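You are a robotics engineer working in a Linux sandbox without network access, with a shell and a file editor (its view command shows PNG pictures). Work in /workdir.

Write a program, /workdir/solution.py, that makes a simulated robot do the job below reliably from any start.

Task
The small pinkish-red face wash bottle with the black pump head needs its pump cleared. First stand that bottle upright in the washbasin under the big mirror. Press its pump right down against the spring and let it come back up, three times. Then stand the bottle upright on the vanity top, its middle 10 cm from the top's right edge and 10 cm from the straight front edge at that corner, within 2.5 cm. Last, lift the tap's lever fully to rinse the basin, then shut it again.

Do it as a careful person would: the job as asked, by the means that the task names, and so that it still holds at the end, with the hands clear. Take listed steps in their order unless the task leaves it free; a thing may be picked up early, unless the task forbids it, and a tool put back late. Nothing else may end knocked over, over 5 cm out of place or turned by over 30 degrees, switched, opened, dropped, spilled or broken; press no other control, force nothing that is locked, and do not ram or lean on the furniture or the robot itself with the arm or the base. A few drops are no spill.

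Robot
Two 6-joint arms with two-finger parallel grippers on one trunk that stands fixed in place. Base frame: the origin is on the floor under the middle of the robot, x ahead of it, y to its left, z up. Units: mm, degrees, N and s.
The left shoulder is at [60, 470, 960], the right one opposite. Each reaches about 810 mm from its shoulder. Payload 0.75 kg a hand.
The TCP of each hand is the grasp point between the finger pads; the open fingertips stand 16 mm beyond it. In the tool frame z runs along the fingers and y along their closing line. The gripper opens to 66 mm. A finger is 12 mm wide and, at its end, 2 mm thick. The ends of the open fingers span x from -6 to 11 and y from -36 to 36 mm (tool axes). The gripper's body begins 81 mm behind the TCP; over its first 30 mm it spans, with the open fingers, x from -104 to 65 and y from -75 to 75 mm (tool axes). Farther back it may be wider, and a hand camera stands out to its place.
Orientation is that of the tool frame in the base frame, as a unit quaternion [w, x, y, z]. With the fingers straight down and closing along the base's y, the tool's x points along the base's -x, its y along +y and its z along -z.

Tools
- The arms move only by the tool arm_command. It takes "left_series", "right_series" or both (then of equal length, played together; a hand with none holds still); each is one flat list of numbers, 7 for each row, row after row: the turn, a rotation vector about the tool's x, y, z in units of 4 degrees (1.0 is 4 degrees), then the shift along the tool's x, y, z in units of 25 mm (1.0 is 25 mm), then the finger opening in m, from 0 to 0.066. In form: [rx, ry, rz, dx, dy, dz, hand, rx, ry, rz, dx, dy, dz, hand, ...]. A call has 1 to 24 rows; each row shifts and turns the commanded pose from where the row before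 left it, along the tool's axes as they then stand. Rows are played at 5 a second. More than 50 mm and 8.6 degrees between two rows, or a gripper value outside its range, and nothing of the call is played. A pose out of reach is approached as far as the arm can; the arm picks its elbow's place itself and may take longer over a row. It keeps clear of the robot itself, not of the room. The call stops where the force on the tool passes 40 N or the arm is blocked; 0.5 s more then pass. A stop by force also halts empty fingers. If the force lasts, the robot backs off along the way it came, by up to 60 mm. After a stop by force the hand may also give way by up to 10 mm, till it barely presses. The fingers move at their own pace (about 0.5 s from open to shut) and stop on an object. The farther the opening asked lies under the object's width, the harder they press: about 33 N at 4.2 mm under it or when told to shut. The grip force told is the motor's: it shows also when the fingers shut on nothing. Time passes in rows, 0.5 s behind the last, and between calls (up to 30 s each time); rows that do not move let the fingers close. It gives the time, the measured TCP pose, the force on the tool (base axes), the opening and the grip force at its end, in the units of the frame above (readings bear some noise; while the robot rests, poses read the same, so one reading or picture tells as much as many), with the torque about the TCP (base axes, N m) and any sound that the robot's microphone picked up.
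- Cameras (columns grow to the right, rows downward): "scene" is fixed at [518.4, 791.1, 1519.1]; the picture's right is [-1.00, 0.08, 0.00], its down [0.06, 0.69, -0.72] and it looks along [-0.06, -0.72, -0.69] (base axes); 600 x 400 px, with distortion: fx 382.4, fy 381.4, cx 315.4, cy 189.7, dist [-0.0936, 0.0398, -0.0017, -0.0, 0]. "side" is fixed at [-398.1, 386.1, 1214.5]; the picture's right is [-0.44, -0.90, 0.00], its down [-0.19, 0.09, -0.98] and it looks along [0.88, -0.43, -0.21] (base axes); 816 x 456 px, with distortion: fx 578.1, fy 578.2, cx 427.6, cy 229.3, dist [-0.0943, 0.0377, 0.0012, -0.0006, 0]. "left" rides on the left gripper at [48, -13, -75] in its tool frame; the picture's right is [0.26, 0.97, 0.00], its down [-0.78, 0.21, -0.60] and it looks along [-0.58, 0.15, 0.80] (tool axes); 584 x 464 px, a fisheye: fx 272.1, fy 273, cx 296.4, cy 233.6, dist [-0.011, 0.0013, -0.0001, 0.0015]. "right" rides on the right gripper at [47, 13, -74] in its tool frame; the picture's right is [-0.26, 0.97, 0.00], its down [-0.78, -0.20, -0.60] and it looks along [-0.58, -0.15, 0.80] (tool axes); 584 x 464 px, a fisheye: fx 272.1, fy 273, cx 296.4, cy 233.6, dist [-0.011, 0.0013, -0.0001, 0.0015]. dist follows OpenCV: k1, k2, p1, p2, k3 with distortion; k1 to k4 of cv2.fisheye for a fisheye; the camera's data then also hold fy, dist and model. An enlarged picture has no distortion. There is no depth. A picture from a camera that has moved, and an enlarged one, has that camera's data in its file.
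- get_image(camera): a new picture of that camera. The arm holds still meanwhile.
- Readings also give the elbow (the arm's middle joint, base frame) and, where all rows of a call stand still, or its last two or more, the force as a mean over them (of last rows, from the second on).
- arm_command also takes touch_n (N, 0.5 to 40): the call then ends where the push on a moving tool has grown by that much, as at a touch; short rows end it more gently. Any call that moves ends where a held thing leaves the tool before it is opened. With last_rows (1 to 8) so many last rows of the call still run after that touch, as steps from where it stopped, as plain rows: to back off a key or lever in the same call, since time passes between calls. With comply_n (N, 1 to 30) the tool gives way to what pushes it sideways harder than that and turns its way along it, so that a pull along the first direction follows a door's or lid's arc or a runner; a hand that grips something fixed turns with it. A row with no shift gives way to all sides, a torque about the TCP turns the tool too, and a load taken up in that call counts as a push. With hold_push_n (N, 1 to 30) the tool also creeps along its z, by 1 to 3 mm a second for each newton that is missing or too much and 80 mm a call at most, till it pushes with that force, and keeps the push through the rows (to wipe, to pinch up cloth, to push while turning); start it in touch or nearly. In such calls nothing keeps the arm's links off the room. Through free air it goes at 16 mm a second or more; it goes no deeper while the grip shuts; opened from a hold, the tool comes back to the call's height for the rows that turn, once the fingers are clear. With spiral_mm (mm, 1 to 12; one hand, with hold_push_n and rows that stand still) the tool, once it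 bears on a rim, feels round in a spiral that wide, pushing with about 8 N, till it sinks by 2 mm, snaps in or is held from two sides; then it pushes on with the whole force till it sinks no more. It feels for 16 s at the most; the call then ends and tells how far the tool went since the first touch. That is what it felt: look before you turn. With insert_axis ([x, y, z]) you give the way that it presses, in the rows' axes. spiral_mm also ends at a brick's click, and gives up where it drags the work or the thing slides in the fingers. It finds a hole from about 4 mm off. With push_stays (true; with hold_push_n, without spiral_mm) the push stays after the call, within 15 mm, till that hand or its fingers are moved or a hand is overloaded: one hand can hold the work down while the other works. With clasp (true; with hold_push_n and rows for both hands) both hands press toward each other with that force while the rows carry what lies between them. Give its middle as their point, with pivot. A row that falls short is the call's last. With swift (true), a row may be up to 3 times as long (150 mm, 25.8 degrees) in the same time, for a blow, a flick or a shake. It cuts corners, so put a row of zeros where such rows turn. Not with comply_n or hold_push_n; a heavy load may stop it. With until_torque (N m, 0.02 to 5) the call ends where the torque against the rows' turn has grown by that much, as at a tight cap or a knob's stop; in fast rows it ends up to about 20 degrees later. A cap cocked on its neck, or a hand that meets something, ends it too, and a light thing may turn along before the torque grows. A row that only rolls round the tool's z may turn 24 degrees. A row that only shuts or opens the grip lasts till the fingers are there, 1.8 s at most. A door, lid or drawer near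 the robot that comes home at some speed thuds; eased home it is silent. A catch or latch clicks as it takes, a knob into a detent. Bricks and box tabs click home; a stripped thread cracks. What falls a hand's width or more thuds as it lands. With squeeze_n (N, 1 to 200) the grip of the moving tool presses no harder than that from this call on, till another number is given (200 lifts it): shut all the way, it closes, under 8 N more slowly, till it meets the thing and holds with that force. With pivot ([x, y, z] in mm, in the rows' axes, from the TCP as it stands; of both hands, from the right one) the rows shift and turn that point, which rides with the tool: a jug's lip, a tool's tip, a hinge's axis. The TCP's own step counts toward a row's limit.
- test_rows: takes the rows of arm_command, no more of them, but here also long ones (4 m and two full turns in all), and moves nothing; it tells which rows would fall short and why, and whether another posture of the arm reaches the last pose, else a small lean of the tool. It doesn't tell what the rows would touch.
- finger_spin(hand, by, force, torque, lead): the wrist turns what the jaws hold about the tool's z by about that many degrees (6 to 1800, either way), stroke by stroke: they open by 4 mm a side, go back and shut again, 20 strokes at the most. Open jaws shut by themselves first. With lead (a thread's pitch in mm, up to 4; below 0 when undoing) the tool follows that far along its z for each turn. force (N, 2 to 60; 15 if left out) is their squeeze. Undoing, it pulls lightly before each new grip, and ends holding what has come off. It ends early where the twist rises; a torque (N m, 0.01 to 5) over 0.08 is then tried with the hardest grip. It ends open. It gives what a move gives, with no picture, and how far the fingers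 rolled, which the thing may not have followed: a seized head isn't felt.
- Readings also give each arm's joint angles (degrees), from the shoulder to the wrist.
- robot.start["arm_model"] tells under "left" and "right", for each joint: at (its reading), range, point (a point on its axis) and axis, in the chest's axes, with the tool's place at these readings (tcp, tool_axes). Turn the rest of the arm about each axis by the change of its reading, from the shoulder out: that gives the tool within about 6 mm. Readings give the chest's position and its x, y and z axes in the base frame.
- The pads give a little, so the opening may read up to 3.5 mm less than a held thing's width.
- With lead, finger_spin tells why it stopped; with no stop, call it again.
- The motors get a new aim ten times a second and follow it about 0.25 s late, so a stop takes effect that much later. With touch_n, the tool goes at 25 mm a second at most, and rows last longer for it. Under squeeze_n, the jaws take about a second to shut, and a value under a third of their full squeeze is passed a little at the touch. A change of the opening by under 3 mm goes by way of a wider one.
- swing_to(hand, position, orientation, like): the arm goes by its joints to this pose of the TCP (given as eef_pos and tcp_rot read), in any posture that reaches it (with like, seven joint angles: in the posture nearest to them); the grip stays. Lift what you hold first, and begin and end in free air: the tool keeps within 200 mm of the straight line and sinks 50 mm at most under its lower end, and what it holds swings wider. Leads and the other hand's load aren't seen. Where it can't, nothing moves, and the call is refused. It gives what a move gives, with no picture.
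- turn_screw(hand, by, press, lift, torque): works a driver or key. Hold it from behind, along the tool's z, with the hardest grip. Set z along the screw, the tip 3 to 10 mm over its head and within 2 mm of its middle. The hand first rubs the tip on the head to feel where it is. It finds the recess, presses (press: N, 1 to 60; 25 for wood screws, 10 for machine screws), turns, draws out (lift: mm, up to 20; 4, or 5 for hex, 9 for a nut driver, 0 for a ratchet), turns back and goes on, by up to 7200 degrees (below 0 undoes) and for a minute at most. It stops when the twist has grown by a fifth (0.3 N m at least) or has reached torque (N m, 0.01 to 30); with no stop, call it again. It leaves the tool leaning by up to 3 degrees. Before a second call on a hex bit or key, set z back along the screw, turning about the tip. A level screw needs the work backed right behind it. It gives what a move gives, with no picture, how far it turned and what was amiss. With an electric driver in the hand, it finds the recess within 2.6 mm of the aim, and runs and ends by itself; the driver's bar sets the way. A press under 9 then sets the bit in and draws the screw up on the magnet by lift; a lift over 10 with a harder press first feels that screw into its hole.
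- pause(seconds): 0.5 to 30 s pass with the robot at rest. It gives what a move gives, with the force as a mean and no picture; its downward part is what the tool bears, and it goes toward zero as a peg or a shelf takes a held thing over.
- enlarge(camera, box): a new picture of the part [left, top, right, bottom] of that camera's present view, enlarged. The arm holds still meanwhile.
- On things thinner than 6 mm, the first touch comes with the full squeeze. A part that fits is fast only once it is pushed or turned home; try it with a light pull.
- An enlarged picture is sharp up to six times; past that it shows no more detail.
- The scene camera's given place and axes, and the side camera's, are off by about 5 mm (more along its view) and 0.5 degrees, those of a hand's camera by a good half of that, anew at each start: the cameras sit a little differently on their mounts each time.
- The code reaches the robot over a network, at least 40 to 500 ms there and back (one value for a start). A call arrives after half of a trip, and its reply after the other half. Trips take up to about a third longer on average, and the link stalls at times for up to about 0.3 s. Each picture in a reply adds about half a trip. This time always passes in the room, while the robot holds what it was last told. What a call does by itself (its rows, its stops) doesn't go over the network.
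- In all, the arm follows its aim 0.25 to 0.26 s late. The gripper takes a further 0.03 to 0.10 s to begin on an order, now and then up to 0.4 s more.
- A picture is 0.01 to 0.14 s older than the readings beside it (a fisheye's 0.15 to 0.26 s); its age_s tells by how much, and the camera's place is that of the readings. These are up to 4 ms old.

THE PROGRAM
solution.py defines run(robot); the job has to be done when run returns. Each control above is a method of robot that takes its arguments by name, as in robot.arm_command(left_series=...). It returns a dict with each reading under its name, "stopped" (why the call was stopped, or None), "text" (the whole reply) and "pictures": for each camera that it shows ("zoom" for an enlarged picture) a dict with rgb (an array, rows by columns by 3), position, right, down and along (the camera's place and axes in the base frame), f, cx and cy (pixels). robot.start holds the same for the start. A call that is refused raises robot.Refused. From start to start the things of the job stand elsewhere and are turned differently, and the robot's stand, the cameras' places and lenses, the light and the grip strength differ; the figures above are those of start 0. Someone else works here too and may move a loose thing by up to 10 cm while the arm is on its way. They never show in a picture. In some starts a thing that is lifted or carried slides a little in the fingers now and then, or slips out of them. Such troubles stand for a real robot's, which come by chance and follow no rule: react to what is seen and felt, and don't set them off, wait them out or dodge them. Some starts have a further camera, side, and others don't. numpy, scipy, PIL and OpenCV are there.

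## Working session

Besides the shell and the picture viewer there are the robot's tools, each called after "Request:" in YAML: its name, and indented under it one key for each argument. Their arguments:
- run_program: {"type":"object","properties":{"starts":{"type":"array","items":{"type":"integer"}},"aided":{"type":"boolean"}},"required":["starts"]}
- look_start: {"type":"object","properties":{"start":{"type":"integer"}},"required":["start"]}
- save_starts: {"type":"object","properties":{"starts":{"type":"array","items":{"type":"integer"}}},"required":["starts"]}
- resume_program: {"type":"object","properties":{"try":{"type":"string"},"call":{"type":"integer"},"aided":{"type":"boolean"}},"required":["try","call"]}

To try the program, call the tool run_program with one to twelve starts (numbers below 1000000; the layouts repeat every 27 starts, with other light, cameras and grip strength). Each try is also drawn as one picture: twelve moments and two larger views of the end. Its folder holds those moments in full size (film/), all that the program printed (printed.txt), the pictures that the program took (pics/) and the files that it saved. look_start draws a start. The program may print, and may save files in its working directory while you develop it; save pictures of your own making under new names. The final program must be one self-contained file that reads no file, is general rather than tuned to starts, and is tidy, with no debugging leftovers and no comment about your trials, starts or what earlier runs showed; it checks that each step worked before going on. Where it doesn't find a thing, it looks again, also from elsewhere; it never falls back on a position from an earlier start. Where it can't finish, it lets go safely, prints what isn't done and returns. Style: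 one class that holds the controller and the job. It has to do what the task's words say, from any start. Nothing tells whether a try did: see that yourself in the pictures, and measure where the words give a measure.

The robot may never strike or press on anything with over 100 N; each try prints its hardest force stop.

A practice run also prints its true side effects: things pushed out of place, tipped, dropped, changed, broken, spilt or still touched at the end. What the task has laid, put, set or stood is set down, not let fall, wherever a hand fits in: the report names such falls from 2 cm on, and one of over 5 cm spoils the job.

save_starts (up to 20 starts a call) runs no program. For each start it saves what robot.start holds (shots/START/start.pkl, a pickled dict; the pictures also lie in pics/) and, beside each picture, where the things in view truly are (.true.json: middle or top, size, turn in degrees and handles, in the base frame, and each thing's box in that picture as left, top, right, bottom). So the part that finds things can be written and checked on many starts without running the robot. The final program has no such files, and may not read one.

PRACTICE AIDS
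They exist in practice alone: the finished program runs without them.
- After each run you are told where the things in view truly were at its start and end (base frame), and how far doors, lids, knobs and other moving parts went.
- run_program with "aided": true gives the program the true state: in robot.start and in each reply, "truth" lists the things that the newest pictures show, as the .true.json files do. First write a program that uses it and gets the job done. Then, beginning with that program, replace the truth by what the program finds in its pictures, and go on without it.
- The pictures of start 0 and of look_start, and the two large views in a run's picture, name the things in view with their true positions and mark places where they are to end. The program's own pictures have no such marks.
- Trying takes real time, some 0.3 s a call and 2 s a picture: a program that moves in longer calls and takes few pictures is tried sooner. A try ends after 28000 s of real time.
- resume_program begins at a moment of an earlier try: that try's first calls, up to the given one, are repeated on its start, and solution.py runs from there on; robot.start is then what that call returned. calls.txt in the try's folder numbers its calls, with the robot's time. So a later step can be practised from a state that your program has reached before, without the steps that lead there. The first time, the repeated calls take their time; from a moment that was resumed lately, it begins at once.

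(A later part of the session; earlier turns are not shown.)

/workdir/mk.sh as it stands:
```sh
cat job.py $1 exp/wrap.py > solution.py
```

```bash
cd /workdir && sed -n 700,1100p job.py; cat exp/wrap.py; cat exp/fall.py
```

```text
        helper = self.helper = self.helper or PumpClearer(self.robot, "right")
        helper.drain, helper.corner, helper.yaw, helper.foot = self.drain, self.corner, self.yaw, None
        try:
            if next(helper.calibrated_views(), None):
                helper.stand_at(self.on_top(*STOPOVER), 25)
        finally:
            helper.withdraw()
        self.foot, self.axis = self.on_top(*STOPOVER), UP

    def wheel(self, axes):
        """High over free ground, turn the hand to these axes by way of its wrist's middle position."""
        position = self.pose()[0]
        position = np.r_[min(position[0], self.corner[0] + 80), position[1], self.corner[2] + 175]
        middle = facing(azimuth_of(position - self.shoulder), 90)
        for axes in (self.pose()[1], middle, axes):
            self.move(self.drawn_in(position, axes), axes)

    def stand_up(self):
        """Take the fallen bottle from above and stand it on a free spot of the top."""
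        point, axes = self.stance_over()
        self.move(self.drawn_in(np.r_[min(point[0], self.corner[0] + 80), point[1], self.corner[2] + 200], self.pose()[1]))
        self.wheel(axes)
        views = []
        for distance in (100, 40):
            self.move(self.drawn_in(point - axes[:, 2] * distance, axes), axes, step=15, within=4, still=2)
            views.append(self.look())
            self.foot, self.axis, value = self.fit_bottle(views, self.foot, self.axis, (5, 5, 5, 4, 4))
            self.note("LYING", self.foot, self.axis, value)
            if value < 0.33 or not self.stance_over():
                break
            point, axes = self.stance_over()
        else:
            self.move(point - axes[:, 2] * 40, axes, step=10, within=3)
            self.move(point, axes, step=8, within=4, still=2)
            if not self.clasp():
                self.grip(OPEN)
        self.move(self.drawn_in(self.pose()[0] - axes[:, 2] * 100, axes), axes, step=15)
        place = self.on_top(*STOPOVER)
        self.wheel(facing(self.azimuth_at(place), 70))
        if self.hold is None or not (self.check_hold() and self.carry(place)):
            self.lose()

    def lose(self):
        """Open the empty fingers and forget where the bottle was."""
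        self.note("SLIPPED", self.foot, self.stopped)
        self.hold = self.foot = None
        self.grip(OPEN)

    def pick(self):
        """Grasp the standing bottle from the side. False if it isn't there to be grasped."""
        point, axes = self.stance(self.foot)
        self.move(self.backed_off(point, axes, 45), axes, step=15, within=3)
        arrived = self.move(point, axes, step=10, within=3, still=2)
        foot, _, value = self.fit_bottle([self.look()], self.foot)
        self.note("at bottle", arrived, self.pose()[0] - point, foot - self.foot, value)
        if arrived and value > 0.25 and np.linalg.norm(foot - self.foot) < 12 and self.clasp():
            return True
        self.let_go()
        return False

    def clasp(self):
        """Shut the fingers on the bottle's body. False if they meet something else or nothing."""
        self.grip(0.0)
        self.note("gripped", self.gap)
        if abs(self.gap - 2 * RADIUS + 2) > 6:
            return False
        at, axes = self.pose()
        foot, axis = (self.foot - at) @ axes, self.axis @ axes
        swing = np.degrees(np.arctan2(-axis[2], -axis[0]))
        self.hold = np.array([-foot @ axis, foot @ np.cross(CLOSING, axis), swing, 0.0, 0.0])
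        return True

    def let_go(self):
        self.hold = None
        self.ease()
        self.grip(OPEN)
        at, axes = self.pose()
        self.move(self.backed_off(at, axes, 60), axes, step=12, still=2)

    def check_hold(self):
        """Measure how the bottle sits in the fingers. False if it has left them."""
        if not self.holding():
            return False
        hold, value = self.find_held(self.look())
        if value > 0.28:
            self.hold = hold
        (at, axes), (foot, axis) = self.pose(), self.seat(self.hold)
        self.foot, self.axis = at + axes @ foot, axes @ axis
        self.note("hold", hold, angle_between(self.axis, UP), value, self.gap)
        return True

    def pose_for(self, foot, azimuth):
        """The pose in which the held bottle is upright with its foot there."""
        axes, (held_foot, held_axis) = facing(azimuth, self.hold[2]), self.seat(self.hold)
        axis = axes @ held_axis
        axes = turn(unit(np.cross(axis, UP)) * angle_between(axis, UP)) @ axes
        return foot - axes @ held_foot, axes

    def azimuth_at(self, place):
        return azimuth_of(self.stance(place)[1][:, 2])

    def suits(self, place):
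        """Whether the bottle can be stood there as it is held: in reach, and the hand above the basin's rim."""
        flat = self.hold[2] < BASIN_PITCH and place[2] < self.corner[2] - 30
        return not flat and self.stretch(*self.pose_for(place, self.azimuth_at(place))) < REACH

    def carry(self, place):
        """Carry the held bottle low over the furniture to place and set it down. False if it slips out.

        To be taken anew, a bottle that has slid to its neck as it was lifted goes back where it stood,
        and one whose hold doesn't suit place goes to a free spot of the top.
        """
        height, origin, stood = self.corner[2] + LIFT, self.foot, self.foot[2] < self.corner[2] + 15
        for _ in range(10):
            if stood and self.hold[0] > SHOULDER and np.linalg.norm((self.foot - origin)[:2]) < 45:
                place, stood = origin, False
            place = place if self.suits(place) else self.on_top(*STOPOVER)
            apart, over = np.linalg.norm((self.foot - place)[:2]), self.foot[2] - place[2]
            if apart > 45 and self.foot[2] < height - 20:
                position, axes = self.pose_for(np.r_[self.foot[:2], height], azimuth_of(self.pose()[1][:, 2]))
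            elif apart > 45:
                position, axes = self.pose_for(np.r_[place[:2], height], self.azimuth_at(place))
            elif not 10 < over < 40 or angle_between(self.axis, UP) > 7:
                position, axes = self.pose_for(place + UP * 25, self.azimuth_at(place))
            else:
                self.set_down(place)
                return True
            self.move(self.drawn_in(position, axes), axes, step=20, within=6, still=2)
            self.note("carry", self.pose()[0] - position, self.force, self.stopped)
            if not self.check_hold():
                return False
        raise RuntimeError("the bottle would not be carried")

    def set_down(self, place):
        """Lower the bottle till it stands, and let go. Held by its pump, it is not pushed down."""
        position, axes = self.pose_for(place, azimuth_of(self.pose()[1][:, 2]))
        self.move(position + UP * 14, axes, step=8)
        way = position + np.arange(14, -45 if self.gap > 15 else -4, -2.5)[:, None] * UP
        stands = self.feel(way, lambda at: position[2] - at[2], -20, 20, slack=25, steer=0.5)
        at, axes = self.pose()
        self.foot, self.axis = at + axes @ self.seat(self.hold)[0], UP
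        self.note("set down", stands, self.foot - place)
        self.let_go()

    def stand_at(self, place, tolerance):
        """Stand the bottle upright at place and see that it stands there."""
        for _ in range(8):
            self.locate()
            if np.linalg.norm((self.foot - place)[:2]) < tolerance:
                return
            if self.pick() and not self.carry(place):
                self.lose()
        raise RuntimeError("the bottle would not stand at its place")

    # ------------------------------------------------------------------ the pump

    def aim_at_pump(self, axes):
        """From before the bottle, go over it. The TCP's place at the touch; None if the bottle isn't there."""
        views = [self.look()]
        self.rise()
        arrived = self.move(self.foot + UP * (HEIGHT + 60), axes, still=2)
        views.append(self.look())
        foot, axis, value = self.fit_bottle(views, self.foot, spread=(3, 3, 2, 1, 1))
        self.note("pump", foot, angle_between(axis, UP), value)
        return foot + axis * HEIGHT - axes @ TIP if arrived and value > 0.4 else None

    def press(self, touch, axes):
        """Press the pump with the shut fingertips and let it come back. True if it went right down."""
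        self.move(touch + UP * 20, axes, step=15, within=2)
        self.move(touch + UP * 8, axes, step=8, within=1.5)
        way = touch + np.arange(8, -STROKE - 45, -3.5)[:, None] * UP
        down = self.feel(way, lambda at: touch[2] - at[2], STROKE - 4.5, STROKE + 7, slack=36, steer=0.7)
        self.note("pressed", down, self.pose()[0] - touch)
        self.move(touch + UP * 30, axes, step=8, within=8)
        return down

    # ------------------------------------------------------------------ the tap

    def sight_lever(self, views):
        """Look at the tap from these places. The tip of its lever; None unless that is seen, and shut."""
        room = turn([0, 0, self.yaw])
        guess = self.drain + room @ LEVER_FROM_DRAIN
        self.rise()
        pictures = [self.look_from(guess + room @ shift, facing(azimuth + self.yaw, pitch)) for shift, azimuth, pitch in views]
        tip, value = self.find_lever(pictures, guess, self.yaw, 25)
        self.note("lever", tip, tip - guess, value)
        return tip if value > 0.4 else None

    def swing_lever(self, pivot, start, angles, least, most, **limits):
        """Take the hand about the lever's pivot by these angles from start. True if it meets a stop in range."""
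        axis, arm, sense = heading(self.yaw + 90), start - pivot, np.sign(angles[-1] - angles[0])

        def angle(at):
            return sense * np.degrees(np.arctan2(np.cross(arm, at - pivot) @ axis, arm @ (at - pivot)))

        met = self.feel(np.array([pivot + turn(axis * a) @ arm for a in angles]), angle, least, most, **limits)
        self.note("lever", "up" if sense > 0 else "down", met, sense * angle(self.pose()[0]))
        return met, sense * angle(self.pose()[0])

    def work_lever(self, tip):
        """Pinch the shut lever, lift it, let the water run and push it home. True if it went fully up."""
        room, axes, lifted = turn([0, 0, self.yaw]), facing(self.yaw, LEVER_PITCH), False
        pivot, hold = tip + room @ PIVOT_FROM_TIP, tip + room @ HOLD_FROM_TIP
        if self.move(hold - axes[:, 2] * 50, axes, within=3) and self.move(hold, axes, step=10, within=2.5):
            self.grip(0.0)
        start = self.pose()[0]
        self.note("lever held", self.gap, start - hold)
        if abs(self.gap - 2 * LEVER_HALF) < 6:
            lifted, top = self.swing_lever(pivot, start, np.r_[0:20:4, 20:50:1.0], LEVER_SWING - 6, LEVER_SWING + 6,
                                           slack=30, firm=30)
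            lifted = lifted and self.gap > LEVER_HALF
            self.ease()
            if self.gap > LEVER_HALF:
                self.robot.pause(seconds=RINSE_SECONDS)
                self.swing_lever(pivot, start, np.r_[top:4:-4, 4:-35:-1.5], -3, 10, slack=40)
                self.ease(down=4)
        self.grip(OPEN)
        self.move(self.pose()[0] - axes[:, 2] * 60, axes, step=12)
        return lifted

    def push_lever_shut(self, tip):
        """Push the lever home with the shut fingertips from above, wherever it stands."""
        room, axes = turn([0, 0, self.yaw]), facing(self.yaw, LEVER_PITCH + 20)
        pivot = tip + room @ PIVOT_FROM_TIP
        start = tip + room @ turn([0, LEVER_SLOPE, 0]) @ [14, 0, 0] - axes @ TIP
        above = pivot + turn(room[:, 1] * (LEVER_SWING + 8)) @ (start - pivot)
        self.move(above - heading(self.yaw) * 70 + UP * 15, axes)
        self.grip(0.0)
        self.move(above, axes, step=10, within=3)
        self.swing_lever(pivot, start, np.r_[LEVER_SWING + 8:4:-3, 4:-35:-1.5], -3, 8, slack=40)
        self.move(start - heading(self.yaw) * 30 + UP * 60, axes, step=10)
        self.grip(OPEN)

    def see_lever_shut(self, tip):
        """Look that the lever is back where it was when shut, and push it there if it isn't."""
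        for _ in range(3):
            now = self.sight_lever(LEVER_VIEWS)
            if now is not None:
                self.note("lever after", now - tip)
            if now is not None and now[2] - tip[2] < 2.0:
                return
            self.push_lever_shut(tip)
        raise RuntimeError("the tap is not seen to be shut")

    # ------------------------------------------------------------------ the job

    def on_top(self, from_front, from_right):
        return self.corner + heading(self.yaw) * from_front + heading(self.yaw + 90) * from_right

    def survey(self):
        """Look over the furniture, calibrate on the views and find the basin, the corner and the bottle."""
        for views in self.calibrated_views():
            self.drain, drain_match = self.find_drain(views)
            self.corner, self.yaw, corner_match = self.find_corner(views, self.drain)
            self.note("drain", self.drain, drain_match)
            self.note("corner", self.corner, self.yaw, corner_match)
            if min(drain_match, corner_match) > 0.45:
                foot, _, value = self.find_standing(views[5:], self.on_top(170, 190), 170)
                self.note("bottle", foot, value)
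                self.foot = foot if value > 0.35 else None
                return
        raise RuntimeError("the basin and the top's corner are not to be seen")

    def into_basin(self):
        self.stand_at(self.drain - heading(self.yaw) * (DRAIN_RADIUS + RADIUS), 20)

    def clear_pump(self):
        axes, presses = facing(-60, 90), 0
        for _ in range(4):
            touch = self.aim_at_pump(axes)
            if touch is not None:
                self.grip(0.0)
                while presses < PRESSES and self.press(touch, axes):
                    presses += 1
                self.move(touch + UP * 60, axes)
                self.grip(OPEN)
            point, side_axes = self.stance(self.foot)
            self.move(self.backed_off(point, side_axes, 130) + UP * 50, side_axes)
            if presses == PRESSES:
                return
            self.into_basin()
        raise RuntimeError(f"the pump went right down only {presses} times")

    def onto_top(self):
        self.stand_at(self.on_top(*GOAL), 10)

    def rinse(self):
        for views in (LEVER_VIEWS, OTHER_LEVER_VIEWS) * 2:
            tip = self.sight_lever(views)
            if tip is not None:
                lifted = self.work_lever(tip)
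                self.see_lever_shut(tip)
                if lifted:
                    return
        raise RuntimeError("the tap's lever was not found or would not lift")

    def withdraw(self):
        """Put down what the hand still holds and take the hand clear."""
        if self.hold is not None and self.holding():
            at, _ = self.pose()
            way = at - np.arange(0, self.foot[2] - self.drain[2] + 40, 5.0)[:, None] * UP
            self.feel(way, lambda now: at[2] - now[2], 0, np.inf, slack=25)
            self.let_go()
        self.ease()
        self.grip(OPEN)
        if self.corner is not None:
            self.rise()
        self.move(*self.home)

    def work(self):
        steps = [(self.survey, "look over the furniture"), (self.into_basin, "stand the bottle in the basin"),
                 (self.clear_pump, "press its pump three times"), (self.onto_top, "stand it on the vanity top"),
                 (self.rinse, "rinse the basin and shut the tap")]
        troubles = (RuntimeError, np.linalg.LinAlgError, self.robot.Refused)
        for i, (step, _) in enumerate(steps):
            try:
                step()
            except troubles as trouble:
                print(f"Not done: {'; '.join(name for _, name in steps[i:])} ({trouble}).")
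                break
        try:
            self.withdraw()
        except troubles as trouble:
            print(f"Not done: take the hand clear ({trouble}).")


def run(robot):
    PumpClearer(robot, "left").work()


import pickle as _pk, traceback as _tb
class _Log:
    def __init__(s,r): s.r=r; s.start=r.start; s.Refused=r.Refused; s.log=[('start',{},dict(r.start))]
    def __getattr__(s,n):
        def f(**k):
            d=getattr(s.r,n)(**k); s.log.append((n,k,dict(d)))
            if d.get('stopped'): print('   !!',len(s.log)-1,d['stopped'][:150],file=_out)
            return d
        return f
_run=run
def run(robot):
    global _out
    np.set_printoptions(precision=1,suppress=True,linewidth=200)
    r=_Log(robot); _out=open('notes.txt','w')
    def note(self,*t):
        T=[d['truth'] for n,k,d in r.log[-1:] if d.get('truth')]
        x=''
        if T: x=' | '+' '.join(f"{q['name'][-6:]}:{q.get('now',q.get('centre'))},{q.get('tilt','')}" for q in T[0] if q['name'].startswith(('face wash','washbasin tap l')))
        print(len(r.log)-1,*[np.round(v,2) if isinstance(v,(float,np.floating)) else v for v in t],x,file=_out)
    PumpClearer.note=note
    try: _run(r)
    except Exception: _tb.print_exc(file=_out); print('EXC',_tb.format_exc()[-300:])
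    finally: _pk.dump(r.log,open('log.pkl','wb')); _out.close()


_work=PumpClearer.work
def run(robot):
    """dev: lay the bottle down somewhere, then do the job"""
    j=PumpClearer(robot,"left"); j.survey()
    k=int(round(robot.start['truth'][0]['centre'][0]+robot.start['left_eef_pos'][0]*10)) if 0 else None
    rng=np.random.default_rng(int(abs(robot.start['left_eef_pos'][0])*1000+abs(robot.start['right_eef_pos'][2])*10))
    mode=MODES[rng.integers(len(MODES))]
    j.note("MODE",mode)
    if mode=='basin':
        j.locate(); j.pick(); spot=j.drain+[-50,rng.uniform(-30,30),0]
        for foot in (np.r_[j.foot[:2],j.corner[2]+70],np.r_[spot[:2],j.corner[2]+70]): j.move(*j.pose_for(foot,-60))
        az=rng.uniform(-180,180); p,ax=j.pose_for(spot+UP*8,-60)
        R=turn(np.cross(UP,heading(az))*28); ax=facing(-60,45) if 0 else ax
        j.move(p,ax); j.grip(OPEN); j.hold=None
        # push the head over with the shut fingers
        j.move(j.backed_off(p,ax,110),ax); j.rise(); v=facing(-60,90); j.move(spot+UP*260,v); j.grip(0.0)
        j.move(spot+UP*260-heading(az)*45,v); j.move(spot+UP*165-heading(az)*45,v); j.move(spot+UP*165+heading(az)*45,v,step=10); j.move(spot+UP*260,v); j.grip(OPEN)
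        j.note("PUSHED",az)
    if mode=='top':
        place=j.on_top(100,125); j.stand_at(place,15); az=rng.uniform(-20,200)
        v=facing(azimuth_of(place-j.shoulder),30); j.rise(); j.move(j.drawn_in(place+UP*210,v),v); j.grip(0.0)
        tip=v@TIP
        a=place-heading(az)*40-tip; b=place+heading(az)*45-tip
        j.move(j.drawn_in(a+UP*210,v),v); j.move(a+UP*158,v); j.move(b+UP*158,v,step=10); j.move(j.drawn_in(b+UP*230,v),v); j.grip(OPEN)
        j.note("PUSHED",az)
    robot.pause(seconds=2); j.foot=None
    j.survey=lambda:None
    if SHORT: j.clear_pump=j.onto_top=j.rinse=lambda:None; j.into_basin=j.locate
    j.work()
```

```bash
cd /workdir && cp job.py exp/job_v3.py && ./mk.sh && tail -30 solution.py | head -8 && cat brief.py
```

```text
            print(f"Not done: take the hand clear ({trouble}).")


def run(robot):
    PumpClearer(robot, "left").work()


import pickle as _pk, traceback as _tb
"""one compact block per run"""
import sys,glob,re,pickle,numpy as np
for run in sorted(glob.glob(f'runs/{sys.argv[1]}_*'),key=lambda r:int(r.split('start')[1])):
    out=[]
    for l in open(run+'/notes.txt'):
        a,_,t=l.partition('|'); w=a.replace('[',' ').replace(']',' ').split()
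        tilt=re.search(r'\],(\d+)',t); tilt=tilt and tilt.group(1)
        if len(w)<2: continue
        if w[0]=='!!': out.append('STOP%s:%s'%(w[1],'force' if 'force on' in l else 'left' if 'left the tool' in l else l[20:90]))
        elif w[1]=='hold': out.append('h%.0f/%.0f/%.0f(t%s)'%(float(w[2]),float(w[4]),float(w[-3]),tilt))
        elif w[1]=='gripped': out.append('G'+w[2])
        elif w[1]=='sight': out.append('s%s'%w[-1][1:] if float(w[-1])>0.42 else 'S?%s'%w[-1])
        elif w[1]=='at': out.append('a%s'%w[-1][1:])
        elif w[1]=='set': out.append('set%s(%s,t%s)'%(w[3][0],w[6],tilt))
        elif w[1]=='pressed': out.append('P%s%s'%(w[2][0],w[5]))
        elif w[1]=='lever' and w[2] in('up','down'): out.append(w[2]+w[3][0]+w[4])
        elif w[1]=='lever' and w[2]=='after': out.append('after'+w[5])
        elif w[1]=='Not': out.append(l.strip())
        elif w[1] in('SLIPPED','search') or w[1].isupper(): out.append(re.sub(r'\s+',' ',a)[:70]+re.sub(r'\s+',' ',t)[:36])
        elif 'Error' in w[0]: out.append(l.strip())
    print(run[5:],' '.join(out))
```

Request:
run_program:
  starts: [3,9,19,26,5,13]

```text
start 3: the program ran to its end; ended at 303 s after 193 calls; force stops 0; side effects: none; picture: runs/015_start3/film.png
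truly, at the start (base frame, mm): face wash bottle middle [538.0, -90.0, 898.0], turned 175.0 degrees; washbasin top [488.0, 245.0, 722.0], turned -90.0 degrees; face wash bottle pump middle [539.0, -83.0, 992.0], slid to -0.0 (shut 0.0, open 13.0); vanity right top top [500.0, -150.0, 830.0], turned -90.0 degrees; washbasin tap lever middle [677.0, 248.0, 937.0], turned to -0.0 degrees (shut 0.0, open 28.0); lotion bottle pump middle [567.0, -476.0, 993.0], slid to -0.0 (shut 0.0, open 13.0); deodorant can cap middle [524.0, -598.0, 961.0], turned -80.0 degrees; deodorant can cap middle [518.0, -512.0, 856.0], turned -90.0 degrees; sun spray bottle cap middle [518.0, -688.0, 946.0], turned -90.0 degrees; lotion bottle pump middle [666.0, -468.0, 1033.0], slid to -0.0 (shut 0.0, open 13.0); deodorant can middle [524.0, -598.0, 863.0], turned -80.0 degrees; hairspray can cap middle [622.0, -600.0, 951.0], turned -90.0 degrees; lotion bottle middle [574.0, -478.0, 866.0], turned -105.0 degrees; deodorant can middle [518.0, -512.0, 811.0], turned -90.0 degrees; sun spray bottle middle [518.0, -688.0, 856.0], turned -90.0 degrees
truly, at the end (base frame, mm): face wash bottle middle [475.0, -159.0, 898.0], turned 179.0 degrees; washbasin top [488.0, 245.0, 722.0], turned -90.0 degrees; face wash bottle pump middle [476.0, -152.0, 992.0], slid to -0.0 (shut 0.0, open 13.0); vanity right top top [500.0, -150.0, 830.0], turned -90.0 degrees; washbasin tap lever middle [677.0, 248.0, 937.0], turned to 0.0 degrees (shut 0.0, open 28.0); lotion bottle pump middle [567.0, -476.0, 993.0], slid to -0.0 (shut 0.0, open 13.0); deodorant can cap middle [524.0, -598.0, 961.0], turned -80.0 degrees; deodorant can cap middle [518.0, -512.0, 856.0], turned -90.0 degrees; sun spray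 bottle cap middle [518.0, -688.0, 946.0], turned -90.0 degrees; lotion bottle pump middle [666.0, -468.0, 1033.0], slid to -0.0 (shut 0.0, open 13.0); deodorant can middle [524.0, -598.0, 863.0], turned -80.0 degrees; hairspray can cap middle [622.0, -600.0, 951.0], turned -90.0 degrees; lotion bottle middle [574.0, -478.0, 866.0], turned -105.0 degrees; deodorant can middle [518.0, -512.0, 811.0], turned -90.0 degrees; sun spray bottle middle [518.0, -688.0, 856.0], turned -90.0 degrees
truly, parts that move: face wash bottle pump slides from 0 (shut) to 13 (open) mm: -0 at the start, -0 to 13 on the way, -0 at the end; washbasin tap lever turns from 0 (shut) to 28 (open) degrees: -0 at the start, -0 to 28 on the way, 0 at the end; lotion bottle pump slides from 0 (shut) to 13 (open) mm: -0 at the start, -0 to -0 on the way, -0 at the end; hand lotion bottle pump slides from 0 (shut) to 13 (open) mm: -0 at the start, -0 to -0 on the way, -0 at the end; hair claw jaw turns from 0 (shut) to 50 (open) degrees: -0 at the start, -0 to -0 on the way, -0 at the end; micellar water bottle pump slides from 0 (shut) to 13 (open) mm: -0 at the start, -0 to -0 on the way, -0 at the end; hand soap bottle pump slides from 0 (shut) to 13 (open) mm: -0 at the start, -0 to -0 on the way, -0 at the end; mouth rinse bottle flip lid turns from 0 (shut) to 150 (open) degrees: -0 at the start, -0 to -0 on the way, -0 at the end

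start 9: the program ran to its end; ended at 267 s after 194 calls; force stops 1, the hardest at 40 N; side effects: none; picture: runs/015_start9/film.png
truly, at the start (base frame, mm): face wash bottle middle [584.0, -42.0, 898.0], turned 85.0 degrees; washbasin top [538.0, 295.0, 722.0], turned -90.0 degrees; face wash bottle pump middle [591.0, -43.0, 992.0], slid to -0.0 (shut 0.0, open 13.0); vanity right top top [550.0, -100.0, 830.0], turned -90.0 degrees; washbasin tap lever middle [727.0, 298.0, 937.0], turned to -0.0 degrees (shut 0.0, open 28.0); deodorant can cap middle [574.0, -548.0, 961.0], turned -80.0 degrees; lotion bottle pump middle [617.0, -426.0, 993.0], slid to -0.0 (shut 0.0, open 13.0); sun spray bottle cap middle [568.0, -638.0, 946.0], turned -90.0 degrees; deodorant can cap middle [568.0, -462.0, 856.0], turned -90.0 degrees; deodorant can middle [574.0, -548.0, 863.0], turned -80.0 degrees; hairspray can cap middle [672.0, -550.0, 951.0], turned -90.0 degrees; lotion bottle pump middle [716.0, -418.0, 1033.0], slid to -0.0 (shut 0.0, open 13.0); sun spray bottle middle [568.0, -638.0, 856.0], turned -90.0 degrees; deodorant can middle [568.0, -462.0, 811.0], turned -90.0 degrees; lotion bottle middle [624.0, -428.0, 866.0], turned -105.0 degrees
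truly, at the end (base frame, mm): face wash bottle middle [524.0, -114.0, 898.0], turned 85.0 degrees; washbasin top [538.0, 295.0, 722.0], turned -90.0 degrees; face wash bottle pump middle [530.0, -115.0, 992.0], slid to -0.0 (shut 0.0, open 13.0); vanity right top top [550.0, -100.0, 830.0], turned -90.0 degrees; washbasin tap lever middle [727.0, 298.0, 937.0], turned to 0.0 degrees (shut 0.0, open 28.0); deodorant can cap middle [574.0, -548.0, 961.0], turned -80.0 degrees; lotion bottle pump middle [617.0, -426.0, 993.0], slid to -0.0 (shut 0.0, open 13.0); sun spray bottle cap middle [568.0, -638.0, 946.0], turned -90.0 degrees; deodorant can cap middle [568.0, -462.0, 856.0], turned -90.0 degrees; deodorant can middle [574.0, -548.0, 863.0], turned -80.0 degrees; hairspray can cap middle [672.0, -550.0, 951.0], turned -90.0 degrees; lotion bottle pump middle [716.0, -418.0, 1033.0], slid to -0.0 (shut 0.0, open 13.0); sun spray bottle middle [568.0, -638.0, 856.0], turned -90.0 degrees; deodorant can middle [568.0, -462.0, 811.0], turned -90.0 degrees; lotion bottle middle [624.0, -428.0, 866.0], turned -105.0 degrees
truly, parts that move: face wash bottle pump slides from 0 (shut) to 13 (open) mm: -0 at the start, -0 to 13 on the way, -0 at the end; washbasin tap lever turns from 0 (shut) to 28 (open) degrees: -0 at the start, -0 to 28 on the way, 0 at the end; lotion bottle pump slides from 0 (shut) to 13 (open) mm: -0 at the start, -0 to -0 on the way, -0 at the end; hair claw jaw turns from 0 (shut) to 50 (open) degrees: -0 at the start, -0 to -0 on the way, -0 at the end; hand lotion bottle pump slides from 0 (shut) to 13 (open) mm: -0 at the start, -0 to -0 on the way, -0 at the end; micellar water bottle pump slides from 0 (shut) to 13 (open) mm: -0 at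 the start, -0 to -0 on the way, -0 at the end; mouth rinse bottle flip lid turns from 0 (shut) to 150 (open) degrees: -0 at the start, -0 to -0 on the way, -0 at the end; hand soap bottle pump slides from 0 (shut) to 13 (open) mm: -0 at the start, -0 to -0 on the way, -0 at the end

start 19: the program ran to its end; ended at 347 s after 221 calls; force stops 0; side effects: none; picture: runs/015_start19/film.png
truly, at the start (base frame, mm): face wash bottle middle [531.0, -40.0, 898.0], turned 179.0 degrees; washbasin top [488.0, 295.0, 722.0], turned -90.0 degrees; face wash bottle pump middle [531.0, -33.0, 992.0], slid to -0.0 (shut 0.0, open 13.0); vanity right top top [500.0, -100.0, 830.0], turned -90.0 degrees; washbasin tap lever middle [677.0, 298.0, 937.0], turned to -0.0 degrees (shut 0.0, open 28.0); deodorant can cap middle [524.0, -548.0, 961.0], turned -80.0 degrees; lotion bottle pump middle [567.0, -426.0, 993.0], slid to -0.0 (shut 0.0, open 13.0); sun spray bottle cap middle [518.0, -638.0, 946.0], turned -90.0 degrees; deodorant can cap middle [518.0, -462.0, 856.0], turned -90.0 degrees; deodorant can middle [524.0, -548.0, 863.0], turned -80.0 degrees; hairspray can cap middle [622.0, -550.0, 951.0], turned -90.0 degrees; lotion bottle pump middle [666.0, -418.0, 1033.0], slid to -0.0 (shut 0.0, open 13.0); lotion bottle middle [574.0, -428.0, 866.0], turned -105.0 degrees; sun spray bottle middle [518.0, -638.0, 856.0], turned -90.0 degrees; deodorant can middle [518.0, -462.0, 811.0], turned -90.0 degrees; dry shampoo can cap middle [678.0, -605.0, 991.0], turned -90.0 degrees
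truly, at the end (base frame, mm): face wash bottle middle [477.0, -115.0, 898.0], turned 171.0 degrees; washbasin top [488.0, 295.0, 722.0], turned -90.0 degrees; face wash bottle pump middle [478.0, -108.0, 992.0], slid to -0.0 (shut 0.0, open 13.0); vanity right top top [500.0, -100.0, 830.0], turned -90.0 degrees; washbasin tap lever middle [677.0, 298.0, 937.0], turned to -0.0 degrees (shut 0.0, open 28.0); deodorant can cap middle [524.0, -548.0, 961.0], turned -80.0 degrees; lotion bottle pump middle [567.0, -426.0, 993.0], slid to -0.0 (shut 0.0, open 13.0); sun spray bottle cap middle [518.0, -638.0, 946.0], turned -90.0 degrees; deodorant can cap middle [518.0, -462.0, 856.0], turned -90.0 degrees; deodorant can middle [524.0, -548.0, 863.0], turned -80.0 degrees; hairspray can cap middle [622.0, -550.0, 951.0], turned -90.0 degrees; lotion bottle pump middle [666.0, -418.0, 1033.0], slid to -0.0 (shut 0.0, open 13.0); lotion bottle middle [574.0, -428.0, 866.0], turned -105.0 degrees; deodorant can middle [518.0, -462.0, 811.0], turned -90.0 degrees; sun spray bottle middle [518.0, -638.0, 856.0], turned -90.0 degrees; dry shampoo can cap middle [678.0, -605.0, 991.0], turned -90.0 degrees
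truly, parts that move: face wash bottle pump slides from 0 (shut) to 13 (open) mm: -0 at the start, -0 to 13 on the way, -0 at the end; washbasin tap lever turns from 0 (shut) to 28 (open) degrees: -0 at the start, -0 to 28 on the way, -0 at the end; lotion bottle pump slides from 0 (shut) to 13 (open) mm: -0 at the start, -0 to -0 on the way, -0 at the end; hair claw jaw turns from 0 (shut) to 50 (open) degrees: -0 at the start, -0 to -0 on the way, -0 at the end; hand lotion bottle pump slides from 0 (shut) to 13 (open) mm: -0 at the start, -0 to -0 on the way, -0 at the end; micellar water bottle pump slides from 0 (shut) to 13 (open) mm: -0 at the start, -0 to -0 on the way, -0 at the end; mouth rinse bottle flip lid turns from 0 (shut) to 150 (open) degrees: -0 at the start, -0 to -0 on the way, -0 at the end

start 26: the program ran to its end; ended at 266 s after 187 calls; force stops 0; side effects: none; picture: runs/015_start26/film.png
truly, at the start (base frame, mm): face wash bottle middle [550.0, 20.0, 898.0], turned -90.0 degrees; washbasin top [488.0, 345.0, 722.0], turned -90.0 degrees; face wash bottle pump middle [543.0, 20.0, 992.0], slid to -0.0 (shut 0.0, open 13.0); vanity right top top [500.0, -50.0, 830.0], turned -90.0 degrees; washbasin tap lever middle [677.0, 348.0, 937.0], turned to -0.0 degrees (shut 0.0, open 28.0); deodorant can cap middle [524.0, -498.0, 961.0], turned -80.0 degrees; sun spray bottle cap middle [518.0, -588.0, 946.0], turned -90.0 degrees; lotion bottle pump middle [567.0, -376.0, 993.0], slid to -0.0 (shut 0.0, open 13.0); deodorant can cap middle [518.0, -412.0, 856.0], turned -90.0 degrees; deodorant can middle [524.0, -498.0, 863.0], turned -80.0 degrees; hairspray can cap middle [622.0, -500.0, 951.0], turned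 -90.0 degrees; sun spray bottle middle [518.0, -588.0, 856.0], turned -90.0 degrees; lotion bottle pump middle [666.0, -368.0, 1033.0], slid to -0.0 (shut 0.0, open 13.0); dry shampoo can cap middle [678.0, -555.0, 991.0], turned -90.0 degrees; lotion bottle middle [574.0, -378.0, 866.0], turned -105.0 degrees; deodorant can middle [518.0, -412.0, 811.0], turned -90.0 degrees
truly, at the end (base frame, mm): face wash bottle middle [476.0, -63.0, 898.0], turned -99.0 degrees; washbasin top [488.0, 345.0, 722.0], turned -90.0 degrees; face wash bottle pump middle [469.0, -62.0, 992.0], slid to -0.0 (shut 0.0, open 13.0); vanity right top top [500.0, -50.0, 830.0], turned -90.0 degrees; washbasin tap lever middle [677.0, 348.0, 937.0], turned to 0.2 degrees (shut 0.0, open 28.0); deodorant can cap middle [524.0, -498.0, 961.0], turned -80.0 degrees; sun spray bottle cap middle [518.0, -588.0, 946.0], turned -90.0 degrees; lotion bottle pump middle [567.0, -376.0, 993.0], slid to -0.0 (shut 0.0, open 13.0); deodorant can cap middle [518.0, -412.0, 856.0], turned -90.0 degrees; deodorant can middle [524.0, -498.0, 863.0], turned -80.0 degrees; hairspray can cap middle [622.0, -500.0, 951.0], turned -90.0 degrees; sun spray bottle middle [518.0, -588.0, 856.0], turned -90.0 degrees; lotion bottle pump middle [666.0, -368.0, 1033.0], slid to -0.0 (shut 0.0, open 13.0); dry shampoo can cap middle [678.0, -555.0, 991.0], turned -90.0 degrees; lotion bottle middle [574.0, -378.0, 866.0], turned -105.0 degrees; deodorant can middle [518.0, -412.0, 811.0], turned -90.0 degrees
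truly, parts that move: face wash bottle pump slides from 0 (shut) to 13 (open) mm: -0 at the start, -0 to 13 on the way, -0 at the end; washbasin tap lever turns from 0 (shut) to 28 (open) degrees: -0 at the start, -0 to 28 on the way, 0.2 at the end; lotion bottle pump slides from 0 (shut) to 13 (open) mm: -0 at the start, -0 to -0 on the way, -0 at the end; hair claw jaw turns from 0 (shut) to 50 (open) degrees: -0 at the start, -0 to -0 on the way, -0 at the end; hand lotion bottle pump slides from 0 (shut) to 13 (open) mm: -0 at the start, -0 to -0 on the way, -0 at the end; micellar water bottle pump slides from 0 (shut) to 13 (open) mm: -0 at the start, -0 to -0 on the way, -0 at the end; mouth rinse bottle flip lid turns from 0 (shut) to 150 (open) degrees: -0 at the start, -0 to -0 on the way, -0 at the end

start 5: the program ran to its end; ended at 432 s after 254 calls; force stops 0; side effects: none; picture: runs/015_start5/film.png
truly, at the start (base frame, mm): face wash bottle middle [581.0, -37.0, 898.0], turned -125.0 degrees; washbasin top [538.0, 295.0, 722.0], turned -90.0 degrees; face wash bottle pump middle [575.0, -33.0, 992.0], slid to -0.0 (shut 0.0, open 13.0); vanity right top top [550.0, -100.0, 830.0], turned -90.0 degrees; washbasin tap lever middle [727.0, 298.0, 937.0], turned to -0.0 degrees (shut 0.0, open 28.0); deodorant can cap middle [574.0, -548.0, 961.0], turned -80.0 degrees; lotion bottle pump middle [617.0, -426.0, 993.0], slid to -0.0 (shut 0.0, open 13.0); sun spray bottle cap middle [568.0, -638.0, 946.0], turned -90.0 degrees; deodorant can cap middle [568.0, -462.0, 856.0], turned -90.0 degrees; deodorant can middle [574.0, -548.0, 863.0], turned -80.0 degrees; hairspray can cap middle [672.0, -550.0, 951.0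], turned -90.0 degrees; lotion bottle pump middle [716.0, -418.0, 1033.0], slid to -0.0 (shut 0.0, open 13.0); sun spray bottle middle [568.0, -638.0, 856.0], turned -90.0 degrees; deodorant can middle [568.0, -462.0, 811.0], turned -90.0 degrees; lotion bottle middle [624.0, -428.0, 866.0], turned -105.0 degrees
truly, at the end (base frame, mm): face wash bottle middle [524.0, -114.0, 898.0], turned -106.0 degrees; washbasin top [538.0, 295.0, 722.0], turned -90.0 degrees; face wash bottle pump middle [518.0, -112.0, 992.0], slid to -0.0 (shut 0.0, open 13.0); vanity right top top [550.0, -100.0, 830.0], turned -90.0 degrees; washbasin tap lever middle [727.0, 298.0, 937.0], turned to 0.0 degrees (shut 0.0, open 28.0); deodorant can cap middle [574.0, -548.0, 961.0], turned -80.0 degrees; lotion bottle pump middle [617.0, -426.0, 993.0], slid to -0.0 (shut 0.0, open 13.0); sun spray bottle cap middle [568.0, -638.0, 946.0], turned -90.0 degrees; deodorant can cap middle [568.0, -462.0, 856.0], turned -90.0 degrees; deodorant can middle [574.0, -548.0, 863.0], turned -80.0 degrees; hairspray can cap middle [672.0, -550.0, 951.0], turned -90.0 degrees; lotion bottle pump middle [716.0, -418.0, 1033.0], slid to -0.0 (shut 0.0, open 13.0); sun spray bottle middle [568.0, -638.0, 856.0], turned -90.0 degrees; deodorant can middle [568.0, -462.0, 811.0], turned -90.0 degrees; lotion bottle middle [624.0, -428.0, 866.0], turned -105.0 degrees
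truly, parts that move: face wash bottle pump slides from 0 (shut) to 13 (open) mm: -0 at the start, -0 to 13 on the way, -0 at the end; washbasin tap lever turns from 0 (shut) to 28 (open) degrees: -0 at the start, -0 to 28 on the way, 0 at the end; lotion bottle pump slides from 0 (shut) to 13 (open) mm: -0 at the start, -0 to -0 on the way, -0 at the end; hand lotion bottle pump slides from 0 (shut) to 13 (open) mm: -0 at the start, -0 to -0 on the way, -0 at the end; hair claw jaw turns from 0 (shut) to 50 (open) degrees: -0 at the start, -0 to -0 on the way, -0 at the end; micellar water bottle pump slides from 0 (shut) to 13 (open) mm: -0 at the start, -0 to -0 on the way, -0 at the end; mouth rinse bottle flip lid turns from 0 (shut) to 150 (open) degrees: -0 at the start, -0 to -0 on the way, -0 at the end; hand soap bottle pump slides from 0 (shut) to 13 (open) mm: -0 at the start, -0 to -0 on the way, -0 at the end

start 13: the program ran to its end; ended at 263 s after 189 calls; force stops 0; side effects: none; picture: runs/015_start13/film.png
truly, at the start (base frame, mm): face wash bottle middle [531.0, 19.0, 898.0], turned -178.0 degrees; washbasin top [488.0, 345.0, 722.0], turned -90.0 degrees; face wash bottle pump middle [531.0, 26.0, 992.0], slid to -0.0 (shut 0.0, open 13.0); vanity right top top [500.0, -50.0, 830.0], turned -90.0 degrees; washbasin tap lever middle [677.0, 348.0, 937.0], turned to -0.0 degrees (shut 0.0, open 28.0); deodorant can cap middle [524.0, -498.0, 961.0], turned -80.0 degrees; sun spray bottle cap middle [518.0, -588.0, 946.0], turned -90.0 degrees; lotion bottle pump middle [567.0, -376.0, 993.0], slid to -0.0 (shut 0.0, open 13.0); deodorant can cap middle [518.0, -412.0, 856.0], turned -90.0 degrees; deodorant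 can middle [524.0, -498.0, 863.0], turned -80.0 degrees; hairspray can cap middle [622.0, -500.0, 951.0], turned -90.0 degrees; sun spray bottle middle [518.0, -588.0, 856.0], turned -90.0 degrees; lotion bottle pump middle [666.0, -368.0, 1033.0], slid to -0.0 (shut 0.0, open 13.0); dry shampoo can cap middle [678.0, -555.0, 991.0], turned -90.0 degrees; lotion bottle middle [574.0, -378.0, 866.0], turned -105.0 degrees; deodorant can middle [518.0, -412.0, 811.0], turned -90.0 degrees
truly, at the end (base frame, mm): face wash bottle middle [477.0, -62.0, 898.0], turned 174.0 degrees; washbasin top [488.0, 345.0, 722.0], turned -90.0 degrees; face wash bottle pump middle [478.0, -56.0, 992.0], slid to -0.0 (shut 0.0, open 13.0); vanity right top top [500.0, -50.0, 830.0], turned -90.0 degrees; washbasin tap lever middle [677.0, 348.0, 937.0], turned to 0.0 degrees (shut 0.0, open 28.0); deodorant can cap middle [524.0, -498.0, 961.0], turned -80.0 degrees; sun spray bottle cap middle [518.0, -588.0, 946.0], turned -90.0 degrees; lotion bottle pump middle [567.0, -376.0, 993.0], slid to -0.0 (shut 0.0, open 13.0); deodorant can cap middle [518.0, -412.0, 856.0], turned -90.0 degrees; deodorant can middle [524.0, -498.0, 863.0], turned -80.0 degrees; hairspray can cap middle [622.0, -500.0, 951.0], turned -90.0 degrees; sun spray bottle middle [518.0, -588.0, 856.0], turned -90.0 degrees; lotion bottle pump middle [666.0, -368.0, 1033.0], slid to -0.0 (shut 0.0, open 13.0); dry shampoo can cap middle [678.0, -555.0, 991.0], turned -90.0 degrees; lotion bottle middle [574.0, -378.0, 866.0], turned -105.0 degrees; deodorant can middle [518.0, -412.0, 811.0], turned -90.0 degrees
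truly, parts that move: face wash bottle pump slides from 0 (shut) to 13 (open) mm: -0 at the start, -0 to 13 on the way, -0 at the end; washbasin tap lever turns from 0 (shut) to 28 (open) degrees: -0 at the start, -0 to 28 on the way, 0 at the end; lotion bottle pump slides from 0 (shut) to 13 (open) mm: -0 at the start, -0 to -0 on the way, -0 at the end; hair claw jaw turns from 0 (shut) to 50 (open) degrees: -0 at the start, -0 to -0 on the way, -0 at the end; hand lotion bottle pump slides from 0 (shut) to 13 (open) mm: -0 at the start, -0 to -0 on the way, -0 at the end; micellar water bottle pump slides from 0 (shut) to 13 (open) mm: -0 at the start, -0 to -0 on the way, -0 at the end; mouth rinse bottle flip lid turns from 0 (shut) to 150 (open) degrees: -0 at the start, -0 to -0 on the way, -0 at the end; hand soap bottle pump slides from 0 (shut) to 13 (open) mm: -0 at the start, -0 to -0 on the way, -0 at the end
```

```bash
cd /workdir && python3 brief.py 015; cat runs/015_start*/printed.txt | head; cat runs/015_start5/notes.txt | grep -v feel | cut -c1-170
```

```text
015_start3 s.69 s.72 a.52 G48.8 h67/30/1(tNone) h68/32/1(tNone) h67/30/2(tNone) setT(0.5,tNone) s.65 PT-12.2 PT-12.1 PT-12.1 s.61 s.65 a.44 G47.9 h68/28/2(tNone) h70/30/3(tNone) h69/30/0(tNone) setT(1.6,tNone) s.69 upT24.17 downT-0.31 after-0.1
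015_start5 s.59 s.6 a.48 G48.8 h73/30/1(tNone) h71/30/2(tNone) h72/30/1(tNone) setT(-1.3,tNone) s.56 PT-12.3 PT-12.1 PT-12.5 s.6 s.56 a.46 G48.8 STOP129:left 129 SLIPPED [540.2 285.4 719.7] stopped in row 10 (left hand): the hel 143 search [530.9 313.3 718.3] [ 0. -0. 1.] 0.6  s.58 s.54 a.43 G48.0 h112/27/3(tNone) h115/28/1(tNone) setT(0.4,tNone) s.57 s.54 a.44 G49.1 h68/30/0(tNone) h68/30/1(tNone) h68/30/1(tNone) setT(3.3,tNone) s.63 upT24.53 downT-0.78 after0.1
015_start9 s.66 s.7 a.56 G48.4 h71/31/2(tNone) h67/27/4(tNone) h71/31/4(tNone) setT(-0.3,tNone) s.69 PT-12.8 PT-12.9 PT-13. s.69 s.66 a.53 G48.2 h69/27/3(tNone) h70/30/3(tNone) h71/30/0(tNone) setT(5.,tNone) s.7 STOP162:force upT24.56 downT-0.39 after-0.
015_start13 s.59 s.6 a.41 G48.6 h66/28/3(tNone) h67/28/1(tNone) h67/30/2(tNone) setT(-0.1,tNone) s.56 PT-13.6 PT-13.4 PT-13.4 s.55 s.56 a.33 G48.6 h69/31/1(tNone) h68/30/1(tNone) h69/30/0(tNone) setT(3.6,tNone) s.61 upT23.77 downT-1.78 after-0.3
015_start19 s.57 s.61 a.43 G48.8 h122/32/1(tNone) setT(0.,tNone) s.58 s.61 a.43 G48.8 h68/28/2(tNone) h68/28/0(tNone) h69/30/3(tNone) setT(-0.,tNone) s.6 PT-13.5 PT-10.9 PT-13.6 s.63 s.58 a.41 G48.8 h68/30/1(tNone) h68/28/2(tNone) h68/27/1(tNone) setT(4.,tNone) s.65 upT24.7 downT0.15 after-0.1
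015_start26 s.64 s.66 a.53 G48.8 h73/31/2(tNone) h74/32/2(tNone) h75/33/1(tNone) setT(-1.2,tNone) s.65 PT-12.9 PT-12.5 PT-12.9 s.65 s.64 a.48 G48.8 h71/32/1(tNone) h75/32/0(tNone) h74/32/1(tNone) setT(2.7,tNone) s.68 upT24.93 downT-0.98 after0.1
24 calibrated [-0.1  0.5 -0.5  1.6 -0.8 -2.3 -0.3  0.1  0.1 -2.4  5.4 -3. ] 2025 1329 811 0.37 
24 drain [589.  289.8 721.1] 0.77 
24 corner [ 421.2 -215.6  823.8] -0.34 0.82 
24 bottle [582.2 -43.8 825.6] 0.55 
29 sight 130 [584.  -47.2 824.9] 0.59 
31 sight 60 [582.4 -43.8 826.9] 0.6 
34 at bottle True [-0.8 -2.7  0.9] [-0.7  1.   1.5] 0.48 
35 gripped 48.8 
37 carry [-5.6  4.3  1. ] [  2.1  -2.6 -10.3] None 
38 hold [72.9 -0.7 30.4  0.8 -1.1] 1.15 0.51 48.8 
40 carry [-2.4  1.6 -2.6] [-4.3 -0.7  1.2] None 
41 hold [71.3 -0.7 29.6  0.8 -1.4] 1.52 0.47 48.8 
42 carry [-3.4 -2.2 -4.4] [-10.4   1.4   5.1] None 
43 hold [71.5 -0.8 29.8  0.6 -1.4] 1.0 0.47 48.8 
53 set down True [ 1.9 -1.3 -1.3] 
59 sight 60 [539.1 286.8 719.9] 0.56 
63 pump [536.8 289.2 719.6] 0.92 0.48 
82 pressed True [  2.   -0.2 -12.3] 
99 pressed True [  0.9  -0.1 -12.1] 
115 pressed True [  1.5  -0.3 -12.5] 
122 sight 130 [541.1 282.3 717.4] 0.6 
124 sight 60 [540.2 285.4 719.7] 0.56 
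127 at bottle True [ 0.3  0.  -1.9] [-1.6  2.7  0.2] 0.46 
128 gripped 48.8 
   !! 129 stopped in row 10 (left hand): the held thing left the tool; the commanded pose is now the measured one
129 carry [ 0.3 -0.7 -9.4] [2.2 0.9 5.3] stopped in row 10 (left hand): the held thing left the tool; the commanded pose is now the measured one 
129 SLIPPED [540.2 285.4 719.7] stopped in row 10 (left hand): the held thing left the tool; the commanded pose is now the measured one 
143 search [530.9 313.3 718.3] [ 0. -0.  1.] 0.6 
147 sight 130 [532.4 302.3 716.9] 0.58 
149 sight 60 [531.  305.1 720.3] 0.54 
152 at bottle True [ 2.   0.3 -0.1] [-2.6  4.   0.1] 0.43 
153 gripped 48.0 
155 carry [-0.6  0.5  0.8] [  0.8  -0.8 -11.4] None 
156 hold [111.9   1.3  27.4   0.6  -0.8] 2.77 0.49 45.6 
157 carry [-2.  -1.7  0.1] [ 0.7 -1.6  4.4] None 
158 hold [114.7  -0.5  27.7   1.2  -0. ] 0.67 0.49 43.7 
167 set down True [ 2.4 -2.   0.4] 
172 sight 130 [536.7 296.4 716.8] 0.57 
174 sight 60 [534.4 301.2 720. ] 0.54 
177 at bottle True [-0.2  0.5 -0.9] [-1.5  2.1  0.1] 0.44 
178 gripped 49.1 
180 carry [ 0.3  1.6 -1.4] [  2.8  -1.2 -10. ] None 
181 hold [68.2  0.9 29.9  0.6 -0.2] 0.44 0.49 49.1 
187 carry [ -8.2   7.5 -11.4] [ 4.8 -6.3 -8.2] None 
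188 hold [67.5  1.2 30.1  0.7 -0.2] 0.91 0.49 49.1 
189 carry [-2.   3.9 -1.4] [-15.9  20.    1.2] None 
190 hold [68.1  0.5 30.1  0.8 -0.1] 0.55 0.49 49.1 
198 set down True [ 0.8 -2.3  3.3] 
203 sight 60 [ 526.5 -120.6  826.9] 0.63 
210 lever [655.9 291.8 961. ] [ 3.  -0.6 -1.2] 0.65 
214 lever held 25.7 [ 0.9 -0.5 -0.2] 
226 lever up True 24.53 
241 lever down True -0.78 
251 lever [655.5 291.9 961.1] [ 2.6 -0.5 -1.1] 0.65 
251 lever after [-0.4  0.1  0.1] 
```

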